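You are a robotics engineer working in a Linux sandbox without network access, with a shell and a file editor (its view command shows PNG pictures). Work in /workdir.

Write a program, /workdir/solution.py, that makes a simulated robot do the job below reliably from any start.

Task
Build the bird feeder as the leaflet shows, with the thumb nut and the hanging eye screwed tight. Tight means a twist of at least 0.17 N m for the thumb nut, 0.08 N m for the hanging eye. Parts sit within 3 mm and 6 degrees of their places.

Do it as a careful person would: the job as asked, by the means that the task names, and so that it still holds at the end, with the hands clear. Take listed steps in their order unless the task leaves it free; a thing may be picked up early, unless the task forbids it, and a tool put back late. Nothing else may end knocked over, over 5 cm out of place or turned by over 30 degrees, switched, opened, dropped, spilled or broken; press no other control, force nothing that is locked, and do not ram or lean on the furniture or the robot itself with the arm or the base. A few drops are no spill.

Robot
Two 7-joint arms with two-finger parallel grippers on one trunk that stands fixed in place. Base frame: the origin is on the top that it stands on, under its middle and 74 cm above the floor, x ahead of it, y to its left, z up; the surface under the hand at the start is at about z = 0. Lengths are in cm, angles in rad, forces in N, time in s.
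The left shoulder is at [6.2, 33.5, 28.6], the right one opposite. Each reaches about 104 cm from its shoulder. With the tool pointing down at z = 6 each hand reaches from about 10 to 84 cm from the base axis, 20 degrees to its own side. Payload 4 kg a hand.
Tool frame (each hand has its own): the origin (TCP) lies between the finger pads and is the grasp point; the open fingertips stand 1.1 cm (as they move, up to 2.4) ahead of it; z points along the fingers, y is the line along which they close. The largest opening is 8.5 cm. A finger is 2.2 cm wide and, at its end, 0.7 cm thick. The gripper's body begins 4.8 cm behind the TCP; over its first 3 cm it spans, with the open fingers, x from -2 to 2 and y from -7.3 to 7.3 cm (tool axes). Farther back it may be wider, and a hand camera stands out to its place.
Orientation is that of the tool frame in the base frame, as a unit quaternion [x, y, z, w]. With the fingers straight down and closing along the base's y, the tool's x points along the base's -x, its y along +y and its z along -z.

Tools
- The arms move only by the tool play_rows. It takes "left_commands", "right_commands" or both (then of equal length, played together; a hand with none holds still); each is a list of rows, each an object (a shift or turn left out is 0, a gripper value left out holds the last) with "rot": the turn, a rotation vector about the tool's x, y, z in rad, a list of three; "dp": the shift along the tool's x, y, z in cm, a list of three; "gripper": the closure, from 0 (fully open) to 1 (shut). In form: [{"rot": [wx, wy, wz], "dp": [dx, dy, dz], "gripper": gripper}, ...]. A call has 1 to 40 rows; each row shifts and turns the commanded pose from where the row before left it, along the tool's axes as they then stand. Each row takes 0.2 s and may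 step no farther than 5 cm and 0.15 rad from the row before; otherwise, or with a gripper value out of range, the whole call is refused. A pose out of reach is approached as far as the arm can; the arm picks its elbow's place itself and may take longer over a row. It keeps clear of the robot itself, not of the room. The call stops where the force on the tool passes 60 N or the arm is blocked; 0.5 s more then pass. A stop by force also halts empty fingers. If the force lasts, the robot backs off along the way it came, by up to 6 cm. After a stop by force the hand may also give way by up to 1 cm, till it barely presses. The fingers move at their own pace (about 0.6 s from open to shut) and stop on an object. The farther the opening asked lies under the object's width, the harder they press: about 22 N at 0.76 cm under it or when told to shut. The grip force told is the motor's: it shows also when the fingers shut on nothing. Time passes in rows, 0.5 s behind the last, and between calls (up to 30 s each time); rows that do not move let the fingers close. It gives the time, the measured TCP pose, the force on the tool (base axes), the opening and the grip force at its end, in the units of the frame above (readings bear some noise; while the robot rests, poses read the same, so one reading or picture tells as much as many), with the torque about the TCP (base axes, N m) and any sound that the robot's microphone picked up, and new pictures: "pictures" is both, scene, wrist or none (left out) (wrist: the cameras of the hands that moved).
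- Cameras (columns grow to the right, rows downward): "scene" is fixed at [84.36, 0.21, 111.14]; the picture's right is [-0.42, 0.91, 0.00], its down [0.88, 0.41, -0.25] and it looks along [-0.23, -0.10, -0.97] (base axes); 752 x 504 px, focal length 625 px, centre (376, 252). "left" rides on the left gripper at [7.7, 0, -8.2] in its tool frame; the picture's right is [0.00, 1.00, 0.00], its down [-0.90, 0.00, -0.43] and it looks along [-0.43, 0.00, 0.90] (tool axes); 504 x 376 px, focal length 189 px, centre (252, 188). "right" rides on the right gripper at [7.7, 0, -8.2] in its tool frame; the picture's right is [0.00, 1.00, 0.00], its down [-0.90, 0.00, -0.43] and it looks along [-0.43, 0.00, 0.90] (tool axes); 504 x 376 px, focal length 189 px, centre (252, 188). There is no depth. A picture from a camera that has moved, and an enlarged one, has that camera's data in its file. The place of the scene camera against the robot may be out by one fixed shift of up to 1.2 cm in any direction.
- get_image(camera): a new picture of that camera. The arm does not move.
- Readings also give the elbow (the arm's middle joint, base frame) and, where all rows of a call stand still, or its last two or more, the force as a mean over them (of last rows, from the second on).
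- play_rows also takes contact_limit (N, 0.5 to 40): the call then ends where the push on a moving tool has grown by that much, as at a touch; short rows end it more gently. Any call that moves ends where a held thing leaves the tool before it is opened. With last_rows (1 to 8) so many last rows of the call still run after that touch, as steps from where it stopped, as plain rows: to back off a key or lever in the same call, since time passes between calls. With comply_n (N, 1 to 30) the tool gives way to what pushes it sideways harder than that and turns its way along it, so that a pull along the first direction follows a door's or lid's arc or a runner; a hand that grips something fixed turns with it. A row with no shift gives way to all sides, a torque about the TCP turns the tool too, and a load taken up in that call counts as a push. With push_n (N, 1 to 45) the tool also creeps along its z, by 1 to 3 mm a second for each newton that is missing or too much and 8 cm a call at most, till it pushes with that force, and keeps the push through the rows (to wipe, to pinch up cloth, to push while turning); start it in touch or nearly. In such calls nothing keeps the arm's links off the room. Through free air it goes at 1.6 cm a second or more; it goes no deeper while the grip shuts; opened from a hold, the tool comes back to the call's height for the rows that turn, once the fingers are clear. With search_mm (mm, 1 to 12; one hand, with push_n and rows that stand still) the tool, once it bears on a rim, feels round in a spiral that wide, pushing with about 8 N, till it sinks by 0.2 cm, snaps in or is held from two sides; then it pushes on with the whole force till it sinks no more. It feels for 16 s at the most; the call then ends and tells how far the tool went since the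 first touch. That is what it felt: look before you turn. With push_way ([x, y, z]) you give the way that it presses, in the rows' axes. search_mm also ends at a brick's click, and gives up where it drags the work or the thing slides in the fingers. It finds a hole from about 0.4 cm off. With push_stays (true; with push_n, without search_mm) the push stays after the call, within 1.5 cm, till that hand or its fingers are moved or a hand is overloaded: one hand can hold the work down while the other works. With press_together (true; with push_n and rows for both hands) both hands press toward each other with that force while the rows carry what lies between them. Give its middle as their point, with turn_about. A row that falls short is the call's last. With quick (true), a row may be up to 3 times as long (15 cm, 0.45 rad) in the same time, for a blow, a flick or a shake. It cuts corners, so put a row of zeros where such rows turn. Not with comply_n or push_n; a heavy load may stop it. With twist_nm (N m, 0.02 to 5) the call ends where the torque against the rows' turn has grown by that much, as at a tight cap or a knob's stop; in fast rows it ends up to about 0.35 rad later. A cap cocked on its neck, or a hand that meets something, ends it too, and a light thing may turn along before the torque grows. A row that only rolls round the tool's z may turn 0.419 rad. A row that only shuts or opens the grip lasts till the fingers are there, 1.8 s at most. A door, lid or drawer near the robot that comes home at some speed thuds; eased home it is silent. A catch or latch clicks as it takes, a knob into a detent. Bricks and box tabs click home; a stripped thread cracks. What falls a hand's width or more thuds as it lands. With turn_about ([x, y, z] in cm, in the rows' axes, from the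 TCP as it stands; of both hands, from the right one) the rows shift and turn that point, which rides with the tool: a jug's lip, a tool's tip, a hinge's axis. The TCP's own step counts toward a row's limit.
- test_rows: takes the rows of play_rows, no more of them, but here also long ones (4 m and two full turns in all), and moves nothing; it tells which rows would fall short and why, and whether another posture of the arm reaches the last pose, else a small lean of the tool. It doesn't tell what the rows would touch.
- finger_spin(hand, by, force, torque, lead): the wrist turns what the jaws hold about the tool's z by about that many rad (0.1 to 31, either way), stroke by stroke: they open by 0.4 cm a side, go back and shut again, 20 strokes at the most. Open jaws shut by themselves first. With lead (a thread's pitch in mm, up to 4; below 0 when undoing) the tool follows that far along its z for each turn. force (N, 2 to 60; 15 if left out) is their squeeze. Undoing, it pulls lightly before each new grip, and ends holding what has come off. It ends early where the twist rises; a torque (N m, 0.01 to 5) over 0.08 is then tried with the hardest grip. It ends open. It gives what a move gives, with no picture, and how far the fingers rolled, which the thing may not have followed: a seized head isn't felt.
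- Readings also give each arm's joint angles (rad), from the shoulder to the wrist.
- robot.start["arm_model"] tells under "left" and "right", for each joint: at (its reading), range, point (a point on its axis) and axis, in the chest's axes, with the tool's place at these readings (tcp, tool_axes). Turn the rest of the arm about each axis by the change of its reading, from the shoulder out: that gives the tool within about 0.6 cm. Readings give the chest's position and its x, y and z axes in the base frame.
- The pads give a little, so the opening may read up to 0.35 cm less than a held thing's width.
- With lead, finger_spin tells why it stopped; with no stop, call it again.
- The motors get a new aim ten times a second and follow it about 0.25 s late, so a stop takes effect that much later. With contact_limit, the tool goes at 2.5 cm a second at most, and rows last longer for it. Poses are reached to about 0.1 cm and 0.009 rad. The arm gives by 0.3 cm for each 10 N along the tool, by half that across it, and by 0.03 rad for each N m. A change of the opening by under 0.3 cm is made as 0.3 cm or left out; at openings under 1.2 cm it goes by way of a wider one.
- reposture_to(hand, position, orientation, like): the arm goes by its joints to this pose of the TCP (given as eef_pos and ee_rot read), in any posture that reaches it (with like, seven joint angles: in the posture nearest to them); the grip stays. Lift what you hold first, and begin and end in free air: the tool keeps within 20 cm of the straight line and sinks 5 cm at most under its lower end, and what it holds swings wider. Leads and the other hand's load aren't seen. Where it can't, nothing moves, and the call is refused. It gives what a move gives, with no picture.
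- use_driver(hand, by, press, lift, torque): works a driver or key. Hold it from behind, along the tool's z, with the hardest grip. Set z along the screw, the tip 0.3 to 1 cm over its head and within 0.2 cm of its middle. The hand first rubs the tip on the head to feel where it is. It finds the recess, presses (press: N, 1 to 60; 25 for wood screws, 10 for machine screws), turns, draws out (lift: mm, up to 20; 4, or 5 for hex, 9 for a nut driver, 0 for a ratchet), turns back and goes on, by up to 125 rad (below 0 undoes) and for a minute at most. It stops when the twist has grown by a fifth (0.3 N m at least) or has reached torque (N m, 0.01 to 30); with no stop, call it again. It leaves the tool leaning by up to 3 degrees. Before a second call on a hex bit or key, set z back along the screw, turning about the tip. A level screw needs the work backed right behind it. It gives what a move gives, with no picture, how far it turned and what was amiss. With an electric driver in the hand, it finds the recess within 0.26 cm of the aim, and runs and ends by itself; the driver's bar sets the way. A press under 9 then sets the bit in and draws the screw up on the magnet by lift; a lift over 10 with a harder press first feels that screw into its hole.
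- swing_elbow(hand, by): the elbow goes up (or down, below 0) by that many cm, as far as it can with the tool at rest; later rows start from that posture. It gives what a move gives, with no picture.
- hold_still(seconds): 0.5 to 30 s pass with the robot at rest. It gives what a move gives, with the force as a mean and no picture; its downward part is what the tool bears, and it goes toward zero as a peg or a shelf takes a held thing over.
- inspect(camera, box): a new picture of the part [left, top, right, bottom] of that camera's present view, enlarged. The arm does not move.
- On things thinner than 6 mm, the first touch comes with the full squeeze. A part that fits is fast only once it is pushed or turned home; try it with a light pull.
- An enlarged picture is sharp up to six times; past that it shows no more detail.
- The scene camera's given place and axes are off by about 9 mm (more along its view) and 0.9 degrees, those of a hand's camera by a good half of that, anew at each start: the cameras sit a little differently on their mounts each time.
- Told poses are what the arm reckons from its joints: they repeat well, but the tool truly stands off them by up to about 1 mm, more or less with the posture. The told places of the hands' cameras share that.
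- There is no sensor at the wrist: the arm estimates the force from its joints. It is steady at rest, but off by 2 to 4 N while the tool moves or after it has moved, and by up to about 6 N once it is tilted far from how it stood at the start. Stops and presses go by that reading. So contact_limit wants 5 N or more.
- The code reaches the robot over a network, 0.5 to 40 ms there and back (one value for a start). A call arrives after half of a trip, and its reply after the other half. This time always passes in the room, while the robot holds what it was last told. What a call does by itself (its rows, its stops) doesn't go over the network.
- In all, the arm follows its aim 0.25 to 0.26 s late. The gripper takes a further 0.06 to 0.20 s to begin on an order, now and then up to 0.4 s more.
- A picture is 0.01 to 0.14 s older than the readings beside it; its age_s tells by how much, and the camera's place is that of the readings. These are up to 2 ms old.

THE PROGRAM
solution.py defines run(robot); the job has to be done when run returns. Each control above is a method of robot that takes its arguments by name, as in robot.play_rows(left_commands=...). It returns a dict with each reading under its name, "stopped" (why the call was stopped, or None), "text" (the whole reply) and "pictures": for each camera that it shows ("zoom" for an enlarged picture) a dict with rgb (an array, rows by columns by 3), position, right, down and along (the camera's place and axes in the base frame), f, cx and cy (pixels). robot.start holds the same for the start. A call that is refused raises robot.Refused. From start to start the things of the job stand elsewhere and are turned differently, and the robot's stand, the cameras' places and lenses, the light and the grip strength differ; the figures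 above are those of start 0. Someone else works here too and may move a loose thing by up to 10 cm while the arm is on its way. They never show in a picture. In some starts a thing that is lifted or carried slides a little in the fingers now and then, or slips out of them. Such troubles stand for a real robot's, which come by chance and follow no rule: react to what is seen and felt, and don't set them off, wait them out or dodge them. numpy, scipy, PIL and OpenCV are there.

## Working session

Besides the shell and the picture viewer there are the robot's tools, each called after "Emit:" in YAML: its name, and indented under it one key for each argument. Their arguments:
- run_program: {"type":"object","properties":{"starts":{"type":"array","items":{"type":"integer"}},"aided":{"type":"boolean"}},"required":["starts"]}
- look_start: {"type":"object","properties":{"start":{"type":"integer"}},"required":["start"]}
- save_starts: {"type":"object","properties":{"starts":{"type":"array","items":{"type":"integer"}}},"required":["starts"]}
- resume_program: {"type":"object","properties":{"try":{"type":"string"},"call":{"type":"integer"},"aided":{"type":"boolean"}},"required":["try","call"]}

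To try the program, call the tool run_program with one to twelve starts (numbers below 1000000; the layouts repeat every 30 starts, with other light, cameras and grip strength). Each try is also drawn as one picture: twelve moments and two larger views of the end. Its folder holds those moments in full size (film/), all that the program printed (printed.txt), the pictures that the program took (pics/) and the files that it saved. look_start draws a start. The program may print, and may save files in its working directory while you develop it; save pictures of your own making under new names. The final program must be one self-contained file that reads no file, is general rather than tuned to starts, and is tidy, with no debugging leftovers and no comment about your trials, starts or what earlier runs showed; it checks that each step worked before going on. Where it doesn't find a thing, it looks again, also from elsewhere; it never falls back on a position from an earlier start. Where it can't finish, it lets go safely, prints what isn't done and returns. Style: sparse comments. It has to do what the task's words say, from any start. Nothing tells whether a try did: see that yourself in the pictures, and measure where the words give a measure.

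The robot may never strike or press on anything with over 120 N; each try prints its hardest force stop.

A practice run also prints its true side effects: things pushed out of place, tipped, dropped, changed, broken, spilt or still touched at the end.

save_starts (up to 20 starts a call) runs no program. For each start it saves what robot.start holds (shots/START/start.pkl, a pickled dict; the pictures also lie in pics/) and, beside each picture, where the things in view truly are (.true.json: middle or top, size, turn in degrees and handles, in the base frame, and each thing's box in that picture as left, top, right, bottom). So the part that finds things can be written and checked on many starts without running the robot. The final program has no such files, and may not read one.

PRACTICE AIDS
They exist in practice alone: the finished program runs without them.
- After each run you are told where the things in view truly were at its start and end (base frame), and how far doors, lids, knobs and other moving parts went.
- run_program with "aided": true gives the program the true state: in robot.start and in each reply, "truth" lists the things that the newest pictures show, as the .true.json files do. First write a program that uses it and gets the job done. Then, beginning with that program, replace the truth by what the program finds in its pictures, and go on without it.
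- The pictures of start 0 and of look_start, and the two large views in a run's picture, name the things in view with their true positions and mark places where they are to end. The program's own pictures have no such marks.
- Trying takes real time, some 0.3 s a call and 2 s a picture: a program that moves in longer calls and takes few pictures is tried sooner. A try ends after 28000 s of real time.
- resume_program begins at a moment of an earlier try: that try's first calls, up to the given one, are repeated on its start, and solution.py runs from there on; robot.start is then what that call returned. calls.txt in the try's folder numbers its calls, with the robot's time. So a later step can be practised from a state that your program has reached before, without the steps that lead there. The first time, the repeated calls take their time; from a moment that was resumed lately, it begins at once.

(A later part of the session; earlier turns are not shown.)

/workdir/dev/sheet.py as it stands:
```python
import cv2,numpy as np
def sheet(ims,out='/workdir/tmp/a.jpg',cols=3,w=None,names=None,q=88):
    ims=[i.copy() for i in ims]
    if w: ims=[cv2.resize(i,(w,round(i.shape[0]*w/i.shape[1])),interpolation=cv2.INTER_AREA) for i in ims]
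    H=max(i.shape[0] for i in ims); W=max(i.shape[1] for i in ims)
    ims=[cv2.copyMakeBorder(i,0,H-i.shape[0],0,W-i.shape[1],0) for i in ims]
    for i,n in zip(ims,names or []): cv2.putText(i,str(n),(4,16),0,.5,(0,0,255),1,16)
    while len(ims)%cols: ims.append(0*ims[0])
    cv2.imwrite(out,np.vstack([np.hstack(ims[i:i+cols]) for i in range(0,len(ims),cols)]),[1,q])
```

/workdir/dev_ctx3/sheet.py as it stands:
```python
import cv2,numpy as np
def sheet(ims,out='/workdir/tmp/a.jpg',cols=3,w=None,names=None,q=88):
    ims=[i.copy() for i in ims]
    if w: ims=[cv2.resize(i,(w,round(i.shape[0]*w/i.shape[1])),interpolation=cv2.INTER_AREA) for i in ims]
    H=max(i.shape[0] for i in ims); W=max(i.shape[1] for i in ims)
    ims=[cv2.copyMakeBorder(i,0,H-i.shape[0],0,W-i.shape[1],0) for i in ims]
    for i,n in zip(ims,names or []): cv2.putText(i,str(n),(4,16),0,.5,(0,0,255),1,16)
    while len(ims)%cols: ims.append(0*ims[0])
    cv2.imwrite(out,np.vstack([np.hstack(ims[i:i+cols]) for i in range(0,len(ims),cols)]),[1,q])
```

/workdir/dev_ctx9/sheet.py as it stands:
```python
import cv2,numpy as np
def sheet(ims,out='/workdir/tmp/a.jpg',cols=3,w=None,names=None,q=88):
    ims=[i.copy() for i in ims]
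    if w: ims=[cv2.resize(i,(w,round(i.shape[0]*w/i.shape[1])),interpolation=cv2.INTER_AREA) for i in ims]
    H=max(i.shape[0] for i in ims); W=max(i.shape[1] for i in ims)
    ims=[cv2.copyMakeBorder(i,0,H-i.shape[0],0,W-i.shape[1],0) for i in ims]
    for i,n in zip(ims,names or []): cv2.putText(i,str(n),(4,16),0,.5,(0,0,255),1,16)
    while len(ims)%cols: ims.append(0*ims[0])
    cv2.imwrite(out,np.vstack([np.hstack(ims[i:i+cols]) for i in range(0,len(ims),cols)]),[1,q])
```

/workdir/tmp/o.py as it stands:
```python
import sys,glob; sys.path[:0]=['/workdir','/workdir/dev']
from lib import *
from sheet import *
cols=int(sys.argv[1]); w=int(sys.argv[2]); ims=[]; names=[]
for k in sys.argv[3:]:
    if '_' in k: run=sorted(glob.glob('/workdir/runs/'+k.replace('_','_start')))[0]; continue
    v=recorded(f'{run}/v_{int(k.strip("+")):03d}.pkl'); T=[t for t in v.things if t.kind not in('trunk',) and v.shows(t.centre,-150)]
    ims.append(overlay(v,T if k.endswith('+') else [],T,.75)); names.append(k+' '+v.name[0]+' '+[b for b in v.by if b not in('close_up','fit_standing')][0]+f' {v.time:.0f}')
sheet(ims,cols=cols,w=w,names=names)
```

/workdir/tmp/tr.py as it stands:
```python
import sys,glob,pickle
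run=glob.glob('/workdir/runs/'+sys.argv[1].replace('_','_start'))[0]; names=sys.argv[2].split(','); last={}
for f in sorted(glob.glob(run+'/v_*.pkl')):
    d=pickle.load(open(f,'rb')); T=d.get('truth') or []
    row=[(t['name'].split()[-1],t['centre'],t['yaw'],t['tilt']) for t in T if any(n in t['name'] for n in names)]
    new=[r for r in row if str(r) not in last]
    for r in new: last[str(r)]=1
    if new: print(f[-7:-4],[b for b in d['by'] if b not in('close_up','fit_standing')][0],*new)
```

Emit:
run_program:
  starts: [405,406,408,410,411,413,415,416]
  aided: true

```text
start 405: the program ran to its end; ended at 1263 s after 757 calls; force stops 0; side effects: none; picture: runs/042_start405/film.png
truly, at the start (base frame, cm): feeder base middle [48.6, 1.5, 11.3], turned 9.0 degrees; perch middle [38.0, -13.3, 2.3], turned 72.0 degrees; perch middle [44.1, -27.4, 2.3], turned -161.0 degrees; perch middle [73.0, -8.3, 2.3], turned 110.0 degrees; perch middle [64.9, -2.5, 2.3], turned 64.0 degrees; seed cone middle [28.2, 21.9, 1.4], turned -79.0 degrees; port ring middle [14.0, 20.7, 1.6], turned -145.0 degrees; seed tube middle [39.1, 16.5, 2.8], turned -25.0 degrees; port ring middle [22.4, 15.1, 1.6], turned -15.0 degrees; seed tube middle [29.0, 4.9, 2.8], turned 130.0 degrees; feeder roof middle [72.6, -34.6, 2.3], turned -83.0 degrees; thumb nut middle [25.5, -2.2, 0.8], turned 60.0 degrees; hanging eye middle [62.6, -20.0, 0.8], turned -106.0 degrees; perch holder middle [53.7, -17.0, 1.1], turned 135.0 degrees; leaflet middle [36.0, -46.8, 13.3], turned 129.0 degrees
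truly, at the end (base frame, cm): feeder base middle [48.6, 1.5, 11.3], turned 9.0 degrees; perch middle [52.2, 6.5, 3.1], turned -36.0 degrees; perch middle [53.6, -2.2, 3.1], turned -127.0 degrees; perch middle [43.6, 5.2, 3.1], turned 54.0 degrees; port ring middle [48.6, 1.4, 9.7], turned -171.0 degrees; port ring middle [48.6, 1.4, 2.4], turned 98.0 degrees; seed tube middle [48.6, 1.4, 13.3], turned 159.0 degrees; feeder roof middle [48.5, 1.5, 17.7], turned -53.0 degrees; thumb nut middle [48.6, 1.5, 20.7], turned 17.0 degrees; hanging eye middle [48.6, 1.5, 23.8], turned 84.0 degrees; leaflet middle [36.0, -46.8, 13.3], turned 129.0 degrees
FORCED mouth ring [49.  2. 23.] #129
Setback: the ring slipped out of the fingers. #129
FORCED top tube [49.  1. 29.] #152
Setback: the tube slipped out of the fingers. #152
Setback: the right arm fell short by 3.4 cm (stopped in row 2 (right hand): the force on the tool changed by as much as was asked; the commanded pose now lies on the row's line, as far along as the tool got). #160
Setback: the tube is not where it was. #175
FORCED mouth roof [49.  1. 23.] #230
Setback: the roof slipped out of the fingers. #230
The feeder is built. #277

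start 406: the program ran to its end; ended at 577 s after 452 calls; force stops 0; side effects: none; picture: runs/042_start406/film.png
truly, at the start (base frame, cm): feeder base middle [36.1, 8.2, 11.3], turned 24.0 degrees; perch middle [63.7, 25.2, 2.3], turned -46.0 degrees; perch middle [25.8, 35.4, 2.3], turned -129.0 degrees; perch middle [65.0, 13.9, 2.3], turned -94.0 degrees; perch middle [55.6, 33.0, 2.3], turned 113.0 degrees; seed cone middle [23.9, 25.1, 1.4], turned -80.0 degrees; port ring middle [19.2, 9.0, 1.6], turned -22.0 degrees; seed tube middle [13.9, -2.1, 2.8], turned 82.0 degrees; port ring middle [14.6, 23.0, 1.6], turned 120.0 degrees; seed tube middle [3.0, 12.1, 2.8], turned -117.0 degrees; feeder roof middle [75.8, 11.4, 2.3], turned 171.0 degrees; thumb nut middle [14.4, 34.6, 0.8], turned -97.0 degrees; hanging eye middle [47.6, 31.3, 0.8], turned -113.0 degrees; leaflet middle [51.6, -21.6, 13.3], turned -172.0 degrees; perch holder middle [55.0, 16.0, 1.1], turned 180.0 degrees
truly, at the end (base frame, cm): feeder base middle [36.1, 8.2, 11.3], turned 24.0 degrees; perch middle [30.3, 10.4, 3.1], turned -111.0 degrees; perch middle [34.0, 2.4, 3.1], turned 159.0 degrees; perch middle [38.3, 14.0, 3.1], turned 160.0 degrees; perch middle [41.9, 6.1, 3.1], turned 69.0 degrees; seed cone middle [36.2, 8.2, 2.9], turned -42.0 degrees; port ring middle [36.1, 8.2, 2.4], turned -68.0 degrees; seed tube middle [36.2, 7.6, 6.2], turned 148.0 degrees; port ring middle [14.6, 23.0, 1.6], turned 120.0 degrees; seed tube middle [3.0, 12.1, 2.8], turned -117.0 degrees; feeder roof middle [75.8, 11.4, 2.3], turned 171.0 degrees; thumb nut middle [14.4, 34.6, 0.8], turned -97.0 degrees; hanging eye middle [47.6, 31.3, 0.8], turned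 -113.0 degrees
FORCED top perch [30. 10.  8.] #90
Setback: the perch slipped out of the fingers. #90
FORCED top ring [36.  8. 30.] #118
Setback: the ring slipped out of the fingers. #118
FORCED mouth tube [36.  8. 23.] #149
Setback: the tube slipped out of the fingers. #149
Setback: the left arm fell short by 3.4 cm (stopped in row 2 (left hand): the force on the tool changed by as much as was asked; the commanded pose now lies on the row's line, as far along as the tool got). #156
Setback: the left arm fell short by 3.4 cm (stopped in row 1 (left hand): the force on the tool changed by as much as was asked; the commanded pose now lies on the row's line, as far along as the tool got). #161
Setback: the left arm fell short by 3.4 cm (stopped in row 1 (left hand): the force on the tool changed by as much as was asked; the commanded pose now lies on the row's line, as far along as the tool got). #165
Setback: the left arm fell short by 3.4 cm (stopped in row 1 (left hand): the force on the tool changed by as much as was asked; the commanded pose now lies on the row's line, as far along as the tool got). #169
Setback: the left arm fell short by 3.4 cm (stopped in row 1 (left hand): the force on the tool changed by as much as was asked; the commanded pose now lies on the row's line, as far along as the tool got). #173
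Setback: the left arm fell short by 3.4 cm (stopped in row 2 (left hand): the force on the tool changed by as much as was asked; the commanded pose now lies on the row's line, as far along as the tool got). #177
Setback: the left arm fell short by 3.4 cm (stopped in row 1 (left hand): the force on the tool changed by as much as was asked; the commanded pose now lies on the row's line, as far along as the tool got). #181
Setback: the left arm fell short by 3.4 cm (stopped in row 1 (left hand): the force on the tool changed by as much as was asked; the commanded pose now lies on the row's line, as far along as the tool got). #185
Setback: the left arm fell short by 3.4 cm (stopped in row 1 (left hand): the force on the tool changed by as much as was asked; the commanded pose now lies on the row's line, as far along as the tool got). #189
Stopped: the left arm fell short by 3.4 cm (stopped in row 1 (left hand): the force on the tool changed by as much as was asked; the commanded pose now lies on the row's line, as far along as the tool got). Not done: tube, ring, tube, roof, nut, eye #189

start 408: the program ran to its end; ended at 1086 s after 758 calls; force stops 0; side effects: none; picture: runs/042_start408/film.png
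truly, at the start (base frame, cm): feeder base middle [55.4, 19.8, 11.3], turned -112.0 degrees; perch middle [35.3, -1.0, 2.3], turned 35.0 degrees; perch middle [48.3, -12.8, 2.3], turned 161.0 degrees; perch middle [54.8, -6.8, 2.3], turned 103.0 degrees; perch middle [51.9, -22.7, 2.3], turned -156.0 degrees; seed cone middle [63.5, 52.4, 1.4], turned -112.0 degrees; port ring middle [43.2, 41.6, 1.6], turned -151.0 degrees; seed tube middle [37.7, 28.6, 2.8], turned -96.0 degrees; port ring middle [31.0, 57.1, 1.6], turned -79.0 degrees; seed tube middle [55.0, 42.5, 2.8], turned -83.0 degrees; feeder roof middle [38.1, -17.6, 2.3], turned -82.0 degrees; thumb nut middle [59.6, 33.9, 0.8], turned -28.0 degrees; hanging eye middle [59.9, -12.5, 0.8], turned -82.0 degrees; perch holder middle [47.1, 2.9, 1.1], turned 92.0 degrees; leaflet middle [19.0, 4.3, 13.3], turned 89.0 degrees
truly, at the end (base frame, cm): feeder base middle [55.2, 19.6, 11.3], turned -120.0 degrees; perch middle [61.2, 21.2, 3.1], turned 105.0 degrees; perch middle [56.8, 13.6, 3.1], turned 15.0 degrees; perch middle [49.2, 18.1, 3.1], turned 105.0 degrees; perch middle [53.6, 25.6, 3.1], turned -165.0 degrees; port ring middle [55.3, 19.6, 9.7], turned 150.0 degrees; seed tube middle [55.3, 19.6, 6.0], turned -37.0 degrees; port ring middle [55.3, 19.6, 2.4], turned -30.0 degrees; seed tube middle [55.2, 19.6, 13.3], turned -155.0 degrees; feeder roof middle [55.2, 19.6, 17.7], turned -114.0 degrees; thumb nut middle [55.2, 19.6, 20.7], turned -84.0 degrees; hanging eye middle [55.2, 19.6, 23.8], turned 28.0 degrees
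FORCED mouth cone [55. 20. 23.] #101
Setback: the cone slipped out of the fingers. #101
FORCED mouth tube [55. 20. 23.] #156
Setback: the tube slipped out of the fingers. #156
FORCED mouth tube [55. 20. 23.] #185
Setback: the tube slipped out of the fingers. #185
Setback: the roof slipped out of the fingers. #209
FORCED top eye [55. 20. 29.] #260
Setback: the eye slipped out of the fingers. #260
The feeder is built. #272

start 410: the program ran to its end; ended at 1424 s after 929 calls; force stops 0; side effects: none; picture: runs/042_start410/film.png
truly, at the start (base frame, cm): feeder base middle [42.6, 7.8, 11.3], turned 44.0 degrees; perch middle [51.1, -32.2, 2.3], turned -69.0 degrees; perch middle [73.0, -17.3, 2.3], turned -30.0 degrees; perch middle [71.3, -25.3, 2.3], turned 16.0 degrees; perch middle [28.6, -15.3, 2.3], turned 94.0 degrees; seed cone middle [37.2, 23.7, 1.4], turned 4.0 degrees; port ring middle [18.8, -12.1, 1.6], turned 39.0 degrees; seed tube middle [38.9, -13.6, 2.8], turned -138.0 degrees; port ring middle [48.8, -6.7, 1.6], turned 40.0 degrees; seed tube middle [13.0, 6.4, 2.8], turned -72.0 degrees; feeder roof middle [59.9, -28.8, 2.3], turned 134.0 degrees; thumb nut middle [25.7, 25.6, 0.8], turned 70.0 degrees; hanging eye middle [63.3, -5.9, 0.8], turned 131.0 degrees; perch holder middle [53.7, -17.0, 1.1], turned 135.0 degrees; leaflet middle [39.1, -43.3, 13.3], turned 126.0 degrees
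truly, at the end (base frame, cm): feeder base middle [42.7, 7.7, 11.3], turned 37.0 degrees; perch middle [41.9, 1.6, 3.1], turned 172.0 degrees; perch middle [43.6, 13.9, 3.1], turned 172.0 degrees; perch middle [36.6, 8.6, 3.1], turned 81.0 degrees; perch middle [48.9, 6.9, 3.1], turned -98.0 degrees; seed cone middle [42.7, 7.7, 2.9], turned 72.0 degrees; port ring middle [42.6, 7.6, 9.7], turned 38.0 degrees; seed tube middle [42.6, 7.6, 13.3], turned -116.0 degrees; port ring middle [42.7, 7.7, 2.4], turned 37.0 degrees; seed tube middle [42.7, 7.6, 6.0], turned -123.0 degrees; feeder roof middle [42.7, 7.7, 17.7], turned 119.0 degrees; thumb nut middle [42.7, 7.7, 20.7], turned 25.0 degrees; hanging eye middle [42.7, 7.7, 23.8], turned 67.0 degrees; leaflet middle [39.1, -43.3, 13.3], turned 126.0 degrees
FORCED top perch [42.  1.  8.] #66
Setback: the perch slipped out of the fingers. #66
Setback: the perch slipped out of the fingers. #89
FORCED top cone [43.  8. 29.] #174
Setback: the cone slipped out of the fingers. #174
Setback: the ring slipped out of the fingers. #214
Setback: the ring is not where it was. #221
FORCED mouth ring [43.  8. 23.] #234
Setback: the ring slipped out of the fingers. #234
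FORCED mouth roof [43.  8. 23.] #277
Setback: the roof slipped out of the fingers. #277
The feeder is built. #332

start 411: the program ran to its end; ended at 392 s after 203 calls; force stops 0; side effects: none; picture: runs/042_start411/film.png
truly, at the start (base frame, cm): feeder base middle [38.7, -10.6, 11.3], turned -82.0 degrees; perch middle [17.9, -30.3, 2.3], turned -6.0 degrees; perch middle [37.3, -26.2, 2.3], turned 113.0 degrees; perch middle [30.8, -34.6, 2.3], turned -85.0 degrees; perch middle [22.8, -36.3, 2.3], turned -121.0 degrees; seed cone middle [83.2, -5.8, 1.4], turned 51.0 degrees; port ring middle [56.9, -29.6, 1.6], turned -68.0 degrees; seed tube middle [62.6, -3.9, 2.8], turned 16.0 degrees; port ring middle [62.0, -19.7, 1.6], turned -88.0 degrees; seed tube middle [72.7, -30.4, 2.8], turned -78.0 degrees; feeder roof middle [9.6, -12.4, 2.3], turned -18.0 degrees; thumb nut middle [68.4, -21.8, 0.8], turned -17.0 degrees; hanging eye middle [39.2, -34.9, 0.8], turned -57.0 degrees; perch holder middle [25.0, -16.0, 1.1], turned 0.0 degrees; leaflet middle [20.2, 17.2, 13.3], turned 1.0 degrees
truly, at the end (base frame, cm): feeder base middle [38.7, -10.6, 11.3], turned -82.0 degrees; perch middle [42.5, -5.6, 3.1], turned -37.0 degrees; perch middle [37.3, -26.2, 2.3], turned 113.0 degrees; perch middle [30.8, -34.6, 2.3], turned -85.0 degrees; perch middle [42.4, -13.1, 2.4], turned -157.0 degrees; seed cone middle [83.2, -5.8, 1.4], turned 51.0 degrees; port ring middle [56.9, -29.6, 1.6], turned -68.0 degrees; seed tube middle [62.6, -3.9, 2.8], turned 16.0 degrees; port ring middle [62.0, -19.7, 1.6], turned -88.0 degrees; seed tube middle [72.7, -30.4, 2.8], turned -78.0 degrees; feeder roof middle [9.6, -12.4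, 2.3], turned -18.0 degrees; thumb nut middle [68.4, -21.8, 0.8], turned -17.0 degrees; hanging eye middle [39.2, -34.9, 0.8], turned -57.0 degrees
FORCED top perch [ 44. -14.   8.] #68
Setback: the perch slipped out of the fingers. #68
Setback: no way to take the perch is free. #72
Setback: no way to take the perch is free. #76
Setback: no way to take the perch is free. #80
Setback: no way to take the perch is free. #84
Stopped: no way to take the perch is free. Not done: perch, perch, perch, cone, ring, tube, ring, tube, roof, nut, eye #84

start 413: the program ran to its end; ended at 379 s after 274 calls; force stops 3, the hardest at 60 N; side effects: none; picture: runs/042_start413/film.png
truly, at the start (base frame, cm): feeder base middle [44.7, -9.7, 11.3], turned -5.0 degrees; perch middle [62.5, -4.9, 2.3], turned 6.0 degrees; perch middle [52.3, -33.2, 2.3], turned -145.0 degrees; perch middle [67.5, -17.0, 1.2], turned 50.0 degrees; perch middle [24.4, -13.1, 2.3], turned -160.0 degrees; seed cone middle [59.5, 1.6, 1.4], turned 108.0 degrees; port ring middle [26.4, 11.8, 1.6], turned -53.0 degrees; seed tube middle [30.8, 3.4, 2.8], turned -162.0 degrees; port ring middle [7.6, 11.3, 1.6], turned -125.0 degrees; seed tube middle [50.2, 11.6, 2.8], turned -113.0 degrees; feeder roof middle [76.6, -22.7, 2.3], turned 75.0 degrees; thumb nut middle [37.6, 25.3, 0.8], turned -89.0 degrees; hanging eye middle [70.4, -6.7, 0.8], turned 172.0 degrees; leaflet middle [39.2, -43.6, 13.3], turned 128.0 degrees; perch holder middle [59.5, -20.9, 1.1], turned 142.0 degrees
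truly, at the end (base frame, cm): feeder base middle [44.8, -9.7, 11.3], turned -5.0 degrees; perch middle [62.5, -4.9, 2.3], turned 6.0 degrees; perch middle [52.3, -33.2, 2.3], turned -145.0 degrees; perch middle [67.5, -17.0, 1.2], turned 50.0 degrees; perch middle [48.0, -7.1, 2.3], turned 129.0 degrees; seed cone middle [59.5, 1.6, 1.4], turned 108.0 degrees; port ring middle [26.4, 11.8, 1.6], turned -53.0 degrees; seed tube middle [30.8, 3.4, 2.8], turned -162.0 degrees; port ring middle [7.6, 11.3, 1.6], turned -125.0 degrees; seed tube middle [50.2, 11.6, 2.8], turned -113.0 degrees; feeder roof middle [76.6, -22.7, 2.3], turned 75.0 degrees; thumb nut middle [37.6, 25.3, 0.8], turned -89.0 degrees; hanging eye middle [70.4, -6.7, 0.8], turned 172.0 degrees; leaflet middle [39.2, -43.6, 13.3], turned 128.0 degrees
FORCED top perch [49. -6.  8.] #56
Setback: the perch slipped out of the fingers. #56
Setback: the right arm fell short by 2.1 cm (None). #63
Setback: the right arm fell short by 2.1 cm (None). #67
Setback: the right arm fell short by 2.1 cm (stopped in row 6 (right hand): the force on the tool passed its limit at 60 N (the readings are from after the stop); the commanded pose is now the measured one). #71
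Setback: the right arm fell short by 2.1 cm (None). #75
Setback: the right arm fell short by 2.1 cm (None). #79
Setback: the right arm fell short by 2.1 cm (stopped in row 6 (right hand): the force on the tool passed its limit at 60 N (the readings are from after the stop); the commanded pose is now the measured one). #83
Setback: the right arm fell short by 2.2 cm (None). #87
Setback: the right arm fell short by 2.2 cm (None). #91
Setback: the right arm fell short by 2.1 cm (None). #95
Setback: the right arm fell short by 2.1 cm (None). #99
Setback: the right arm fell short by 2.1 cm (None). #103
Setback: the right arm fell short by 2.1 cm (None). #107
Setback: the right arm fell short by 2.2 cm (stopped in row 6 (right hand): the force on the tool passed its limit at 60 N (the readings are from after the stop); the commanded pose is now the measured one). #111
Setback: the right arm fell short by 2.2 cm (None). #115
Setback: the right arm fell short by 2.1 cm (None). #119
Stopped: the right arm fell short by 2.1 cm (None). Not done: perch, perch, perch, perch, cone, ring, tube, ring, tube, roof, nut, eye #119

start 415: the program ran to its end; ended at 1175 s after 812 calls; force stops 0; side effects: none; picture: runs/042_start415/film.png
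truly, at the start (base frame, cm): feeder base middle [38.9, 28.4, 11.3], turned -72.0 degrees; perch middle [35.7, -1.4, 2.3], turned 162.0 degrees; perch middle [59.2, 32.9, 2.3], turned 83.0 degrees; perch middle [48.7, 12.9, 2.3], turned 97.0 degrees; perch middle [54.5, 23.5, 3.5], turned 49.0 degrees; seed cone middle [16.0, 30.4, 1.4], turned -176.0 degrees; port ring middle [34.7, 11.5, 1.6], turned 47.0 degrees; seed tube middle [24.8, -0.9, 2.8], turned -69.0 degrees; port ring middle [15.2, 12.5, 1.6], turned -99.0 degrees; seed tube middle [11.8, 22.5, 2.8], turned 12.0 degrees; feeder roof middle [80.7, 19.9, 2.3], turned 153.0 degrees; thumb nut middle [1.8, 19.1, 0.8], turned 17.0 degrees; hanging eye middle [66.3, 6.1, 0.8], turned 124.0 degrees; leaflet middle [49.8, -22.8, 13.3], turned 165.0 degrees; perch holder middle [55.6, 18.9, 1.1], turned 180.0 degrees
truly, at the end (base frame, cm): feeder base middle [38.7, 28.5, 11.3], turned -72.0 degrees; perch middle [41.5, 34.1, 3.1], turned 153.0 degrees; perch middle [44.2, 25.7, 3.1], turned 63.0 degrees; feeder roof middle [38.7, 28.5, 17.7], turned -114.0 degrees; thumb nut middle [38.7, 28.5, 20.7], turned -140.0 degrees; hanging eye middle [56.7, 20.3, 2.1], turned -48.0 degrees
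FORCED top perch [45. 26.  8.] #66
Setback: the perch slipped out of the fingers. #66
FORCED top ring [39. 28. 29.] #156
Setback: the ring slipped out of the fingers. #156
FORCED mouth tube [39. 28. 23.] #183
Setback: the tube slipped out of the fingers. #183
FORCED mouth eye [39. 28. 23.] #288
Setback: the eye slipped out of the fingers. #288
Setback: something has been moved. #294
Setback: something has been moved. #299
Setback: something has been moved. #304
Setback: something has been moved. #309
Setback: something has been moved. #314
Setback: something has been moved. #319
Setback: something has been moved. #324
Setback: something has been moved. #329
Setback: something has been moved. #334
Stopped: something has been moved. Not done: eye #334

start 416: the program ran to its end; ended at 1188 s after 787 calls; force stops 0; side effects: none; picture: runs/042_start416/film.png
truly, at the start (base frame, cm): feeder base middle [63.9, 32.7, 11.3], turned -161.0 degrees; perch middle [59.5, 1.7, 2.3], turned 111.0 degrees; perch middle [68.0, 7.3, 2.3], turned 107.0 degrees; perch middle [37.4, 12.2, 2.3], turned 2.0 degrees; perch middle [69.9, -2.2, 2.3], turned 45.0 degrees; seed cone middle [41.2, 17.7, 1.4], turned -20.0 degrees; port ring middle [40.2, 26.1, 1.6], turned -114.0 degrees; seed tube middle [67.3, 59.0, 2.8], turned 45.0 degrees; port ring middle [35.0, 52.3, 1.6], turned -116.0 degrees; seed tube middle [42.0, 35.9, 2.8], turned 49.0 degrees; feeder roof middle [41.8, -4.4, 2.3], turned 97.0 degrees; thumb nut middle [49.1, 31.4, 0.8], turned 18.0 degrees; hanging eye middle [52.5, -6.8, 0.8], turned -66.0 degrees; leaflet middle [18.8, 3.7, 13.3], turned 88.0 degrees; perch holder middle [51.0, 10.0, 1.1], turned 90.0 degrees
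truly, at the end (base frame, cm): feeder base middle [63.9, 32.7, 11.3], turned -168.0 degrees; perch middle [69.1, 29.3, 3.1], turned 56.0 degrees; perch middle [67.3, 37.9, 3.1], turned -33.0 degrees; perch middle [60.5, 27.5, 3.1], turned 147.0 degrees; feeder roof middle [64.0, 32.6, 17.7], turned 94.0 degrees; thumb nut middle [63.9, 32.7, 20.7], turned -4.0 degrees; hanging eye middle [63.9, 32.7, 23.8], turned 27.0 degrees
FORCED mid perch [37. 12. 26.] #45
Setback: the perch slipped out of the fingers. #45
FORCED mid perch [67.  8. 15.] #67
Setback: the perch slipped out of the fingers. #67
FORCED top tube [64. 33. 30.] #185
Setback: the tube slipped out of the fingers. #185
Setback: the left arm fell short by 0.9 cm (stopped in row 2 (left hand): the force on the tool changed by as much as was asked; the commanded pose now lies on the row's line, as far along as the tool got). #192
Setback: the ring is not where it was. #196
FORCED mouth tube [64. 33. 23.] #225
Setback: the tube slipped out of the fingers. #225
FORCED top eye [64. 33. 29.] #278
Setback: the eye slipped out of the fingers. #278
The feeder is built. #290
```

```bash
cd /workdir && f() { grep -n -A$3 "#$2\$" runs/042_start$1/log.txt | grep -v "^[0-9]*.    #\|-- call\|hop" | cut -c1-150 | head -$4; }; f 406 150 22 22; python3 tmp/tr.py 042_406 tube | tail -3; echo; f 413 57 30 22; python3 tmp/tr.py 042_413 perch | tail -4; python3 tmp/o.py 3 500 042_406 152+ 156+ 161+ >/dev/null; cp tmp/a.jpg tmp/b.jpg; python3 tmp/o.py 3 500 042_413 59+ 63+ 67+ >/dev/null; python3 -c "
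import cv2,numpy as np
cv2.imwrite('tmp/a.jpg',np.vstack([cv2.imread('tmp/b.jpg'),cv2.imread('tmp/a.jpg')]))"
```

```text
150 examine ('tube', [36.2, 7.7, 6.2], 148.0, 24)
166 complete ('tube', [36.2, 7.6, 6.2], 148.0, 24)
178 complete ('tube', [36.2, 7.6, 6.2], 148.0, 23)

003 calibrate ('holder', [59.5, -20.9, 1.1], 142.0, 0)
055 grasp ('perch', [24.3, -13.1, 2.3], -160.0, 0)
056 fit_held ('perch', [24.4, -13.1, 9.3], -160.0, 0)
057 examine ('perch', [48.0, -7.1, 2.3], 129.0, 98)
```

View /workdir/tmp/a.jpg

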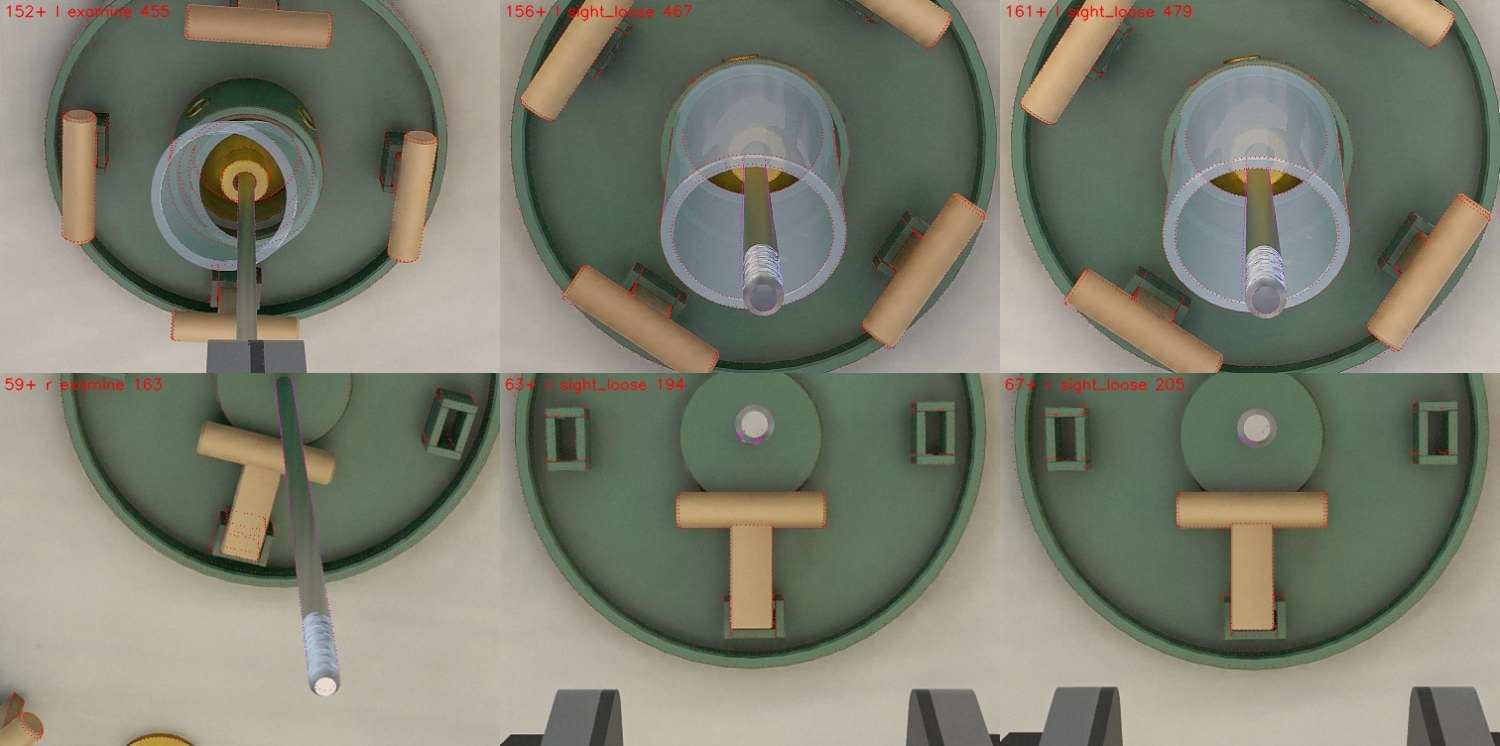

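```bash
cd /workdir && sed -n '/^def fingertip/,$p' dev/c_solid.py; grep -n "def skin" -A14 dev/c_solid.py | head -50; ls runs/042_start413/state_* | head -8 | tr '\n' ' '; grep -n "call\|TAKE\|Setback" runs/042_start406/log.txt | sed -n '/slipped.*/,$p' | tail -32 | head -8 | cut -c1-100
```

```text
def fingertip(gap):
    """How far the fingertips stand ahead of the TCP."""
    return math.sqrt(5.7 ** 2 - (gap / 2 - 0.52) ** 2) - 3.26


def hand_solids(gap):
    """The pads and the rest of the hand, in the tool frame."""
    h, t = gap / 2, fingertip(gap)
    pads, rest = [], []
    for frame in (Pose(), Pose(R=rot_z(PI))):
        link = frame @ ALONG_X
        pads.append(box(-1.1, 1.1, h, h + 0.7, t - 3.75, t, frame))
        rest += [box(-0.8, 0.8, h + 0.7, h + 1.4, t - 3.8, t - 0.45, frame),
                 Prism([(h + 0.1, t - 3.8), (h + 0.1, t - 5), (5.6, -9.4), (7.1, -9.4), (7.1, -7), (h + 3.7, t - 4.3),
                        (h + 1.4, t - 3.8)], -1.4, 1.4, link),
                 Prism([(0.5, -9), (2, -9), (h + 1.2, t - 5), (h + 0.1, t - 4.6)], -2, 2, link)]
    rest += [Prism([(-1.6, -5.1), (-4.4, -8.6), (-4.2, -10.3), (4.2, -10.3), (4.4, -8.6), (1.6, -5.1)], -1.6, 1.6, ALONG_X),
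             cylinder(3.9, -22, -10.1),
             box(-5.8, -3.2, -1.8, 1.8, -13.2, -9.0),
             box(-1.3, 1.3, -1.3, 1.3, -2.7, -0.1, Pose((7.7, 0, -8.2), rot_y(-25.5 * DEG))),
             box(3.5, 7.8, -0.7, 0.7, -13.6, -10.2),
             box(3.5, 8.6, -4.6, 4.6, -18, -14)]
    return pads, rest


@functools.cache
def hand_skin(gap):
    pads, rest = hand_solids(gap)
    return np.vstack([s.skin(0.6) for s in pads] + [s.skin(1.0 if s.radius < 5 else 1.5) for s in rest])


44:    def skin(self, spacing):
45-        points = []
46-        for a, b in zip(self.profile, np.roll(self.profile, -1, 0)):
47-            for r, z in np.linspace(a, b, math.ceil(norm(b - a) / spacing), endpoint=False):
48-                angles = np.linspace(0, 2 * PI, max(1, math.ceil(2 * PI * r / spacing)), endpoint=False)
49-                points.append(np.column_stack([r * np.cos(angles), r * np.sin(angles), 0 * angles + z]))
50-        return self.frame @ np.vstack(points)
51-
52-    def facets(self):
53-        angles = np.linspace(0, 2 * PI, 13 if self.profile[:, 0].max() < 1.5 else 25)
54-        r, z = self.profile.T[:, :, None]
55-        return quads(self.frame @ np.stack([r * np.cos(angles), r * np.sin(angles), z + 0 * angles], -1))
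56-
57-    def edges(self, eye, spacing):
58-        """Points on creases and outlines as seen from eye, their directions, and the way out of the solid."""
--
100:    def skin(self, spacing):
101-        rim = np.vstack([np.linspace(a, b, math.ceil(norm(b - a) / spacing), endpoint=False)
102-                         for a, b in zip(self.corners, np.roll(self.corners, -1, 0))])
103-        levels = np.linspace(self.z0, self.z1, math.ceil((self.z1 - self.z0) / spacing) + 1)
104-        return self.frame @ np.vstack([np.column_stack([rim, np.full(len(rim), z)]) for z in levels])
105-
106-    def facets(self):
107-        ends = self.frame @ np.array([[(*corner, z) for z in (self.z0, self.z1)] for corner in self.corners])
108-        return np.vstack([quads(ends)] + [ends[[0, k, k + 1, k + 2]].transpose(1, 0, 2) for k in range(1, len(ends) - 2)])
109-
110-    def edges(self, eye, spacing):
111-        eye = self.frame.local(eye)
112-        facing = ((eye[:2] - self.corners) * outward_normals(self.corners)).sum(1) > 0
113-        lines = []
114-        for k, (a, b) in enumerate(zip(self.corners, np.roll(self.corners, -1, 0))):
runs/042_start413/state_089.pkl runs/042_start413/state_108.pkl runs/042_start413/state_112.pkl runs/042_start413/state_141.pkl runs/042_start413/state_150.pkl runs/042_start413/state_159.pkl runs/042_start413/state_168.pkl runs/042_start413/state_177.pkl 149:   -- call 302 t 389.5 #132
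159:   -- call 321 t 413.1 #138
160:   TAKE tube left [14. -2.  3.] False 1.0 413.1 #139
165:   -- call 335 t 427.8 #145
173:Setback: the tube slipped out of the fingers.
175:   -- call 350 t 442.1 #149
178:   TAKE tube left [36.  8.  6.] False 1.0 454.6 #153
180:Setback: the left arm fell short by 3.4 cm (stopped in row 2 (left hand): the force on the tool 
```

```bash
cd /workdir && sed -n '/FORCED/,$p' runs/042_start411/log.txt | grep -v "^    #\|hop" | cut -c1-150 | head -14;  python3 tmp/tr.py 042_411 perch | tail -2; tail -32 runs/042_start415/log.txt | grep -v "^    #\|hop" | cut -c1-150 | head -14; python3 tmp/tr.py 042_415 eye | tail -2; python3 tmp/o.py 3 500 042_411 69 70 72+ >/dev/null; cp tmp/a.jpg tmp/b.jpg; python3 tmp/o.py 3 500 042_415 331+ 333+ 334+ >/dev/null; python3 -c "
import cv2,numpy as np
cv2.imwrite('tmp/a.jpg',np.vstack([cv2.imread('tmp/b.jpg'),cv2.imread('tmp/a.jpg')]))"
```

```text
   FORCED top #68
Setback: the perch slipped out of the fingers.
   -- call 154 t 178.8 #68
   hunch perch 0.12 449 [ 43.38 -14.37   0.91] 0 #71
   locate perch 0.67 611 [ 41.7 -11.7   1.7] 108 #71
   locate perch 0.66 611 [ 41.7 -11.7   1.7] 108 #71
   locate perch 0.67 611 [ 41.7 -11.7   1.7] 108 #71
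   locate perch 0.67 611 [ 41.7 -11.7   1.7] 108 #71
   locate perch 0.67 610 [ 41.7 -11.7   1.7] 108 #71
   locate perch 0.35 622 [ 41.9 -11.8   2.3] 84 #71
   locate perch 0.43 439 [ 41.9 -11.8   2.2] 46 #71
   locate perch 0.52 370 [ 41.8 -11.7   1.7] 28 #71
Setback: no way to take the perch is free.
   -- call 164 t 188.7 #72
068 fit_held ('perch', [22.9, -36.2, 9.4], -121.0, 0)
069 examine ('perch', [42.4, -13.1, 2.4], -157.0, 108)
   gone left base 0.33 [0.02 0.05 0.  ] #314
Setback: something has been moved.
   -- call 775 t 1154.6 #314
   spots base [(0.55, 38.0, 28.0)] #315
   confirm scene base 0.57 0.83 [38.7 28.5  0. ] 0 True #316
   TAKE eye left [40. 28. 30.] False 1.0 1154.6 #317
   gone left base 0.33 [0.01 0.05 0.  ] #319
Setback: something has been moved.
   -- call 783 t 1158.6 #319
   spots base [(0.55, 39.0, 28.0)] #320
   confirm scene base 0.57 0.83 [38.7 28.4  0. ] 0 True #321
   TAKE eye left [40. 28. 30.] False 1.0 1158.6 #322
   gone left base 0.33 [0.02 0.05 0.  ] #324
Setback: something has been moved.
293 check_surroundings ('eye', [56.7, 20.3, 2.1], -48.0, 95)
294 review ('eye', [56.7, 20.3, 2.1], -48.0, 94)
```

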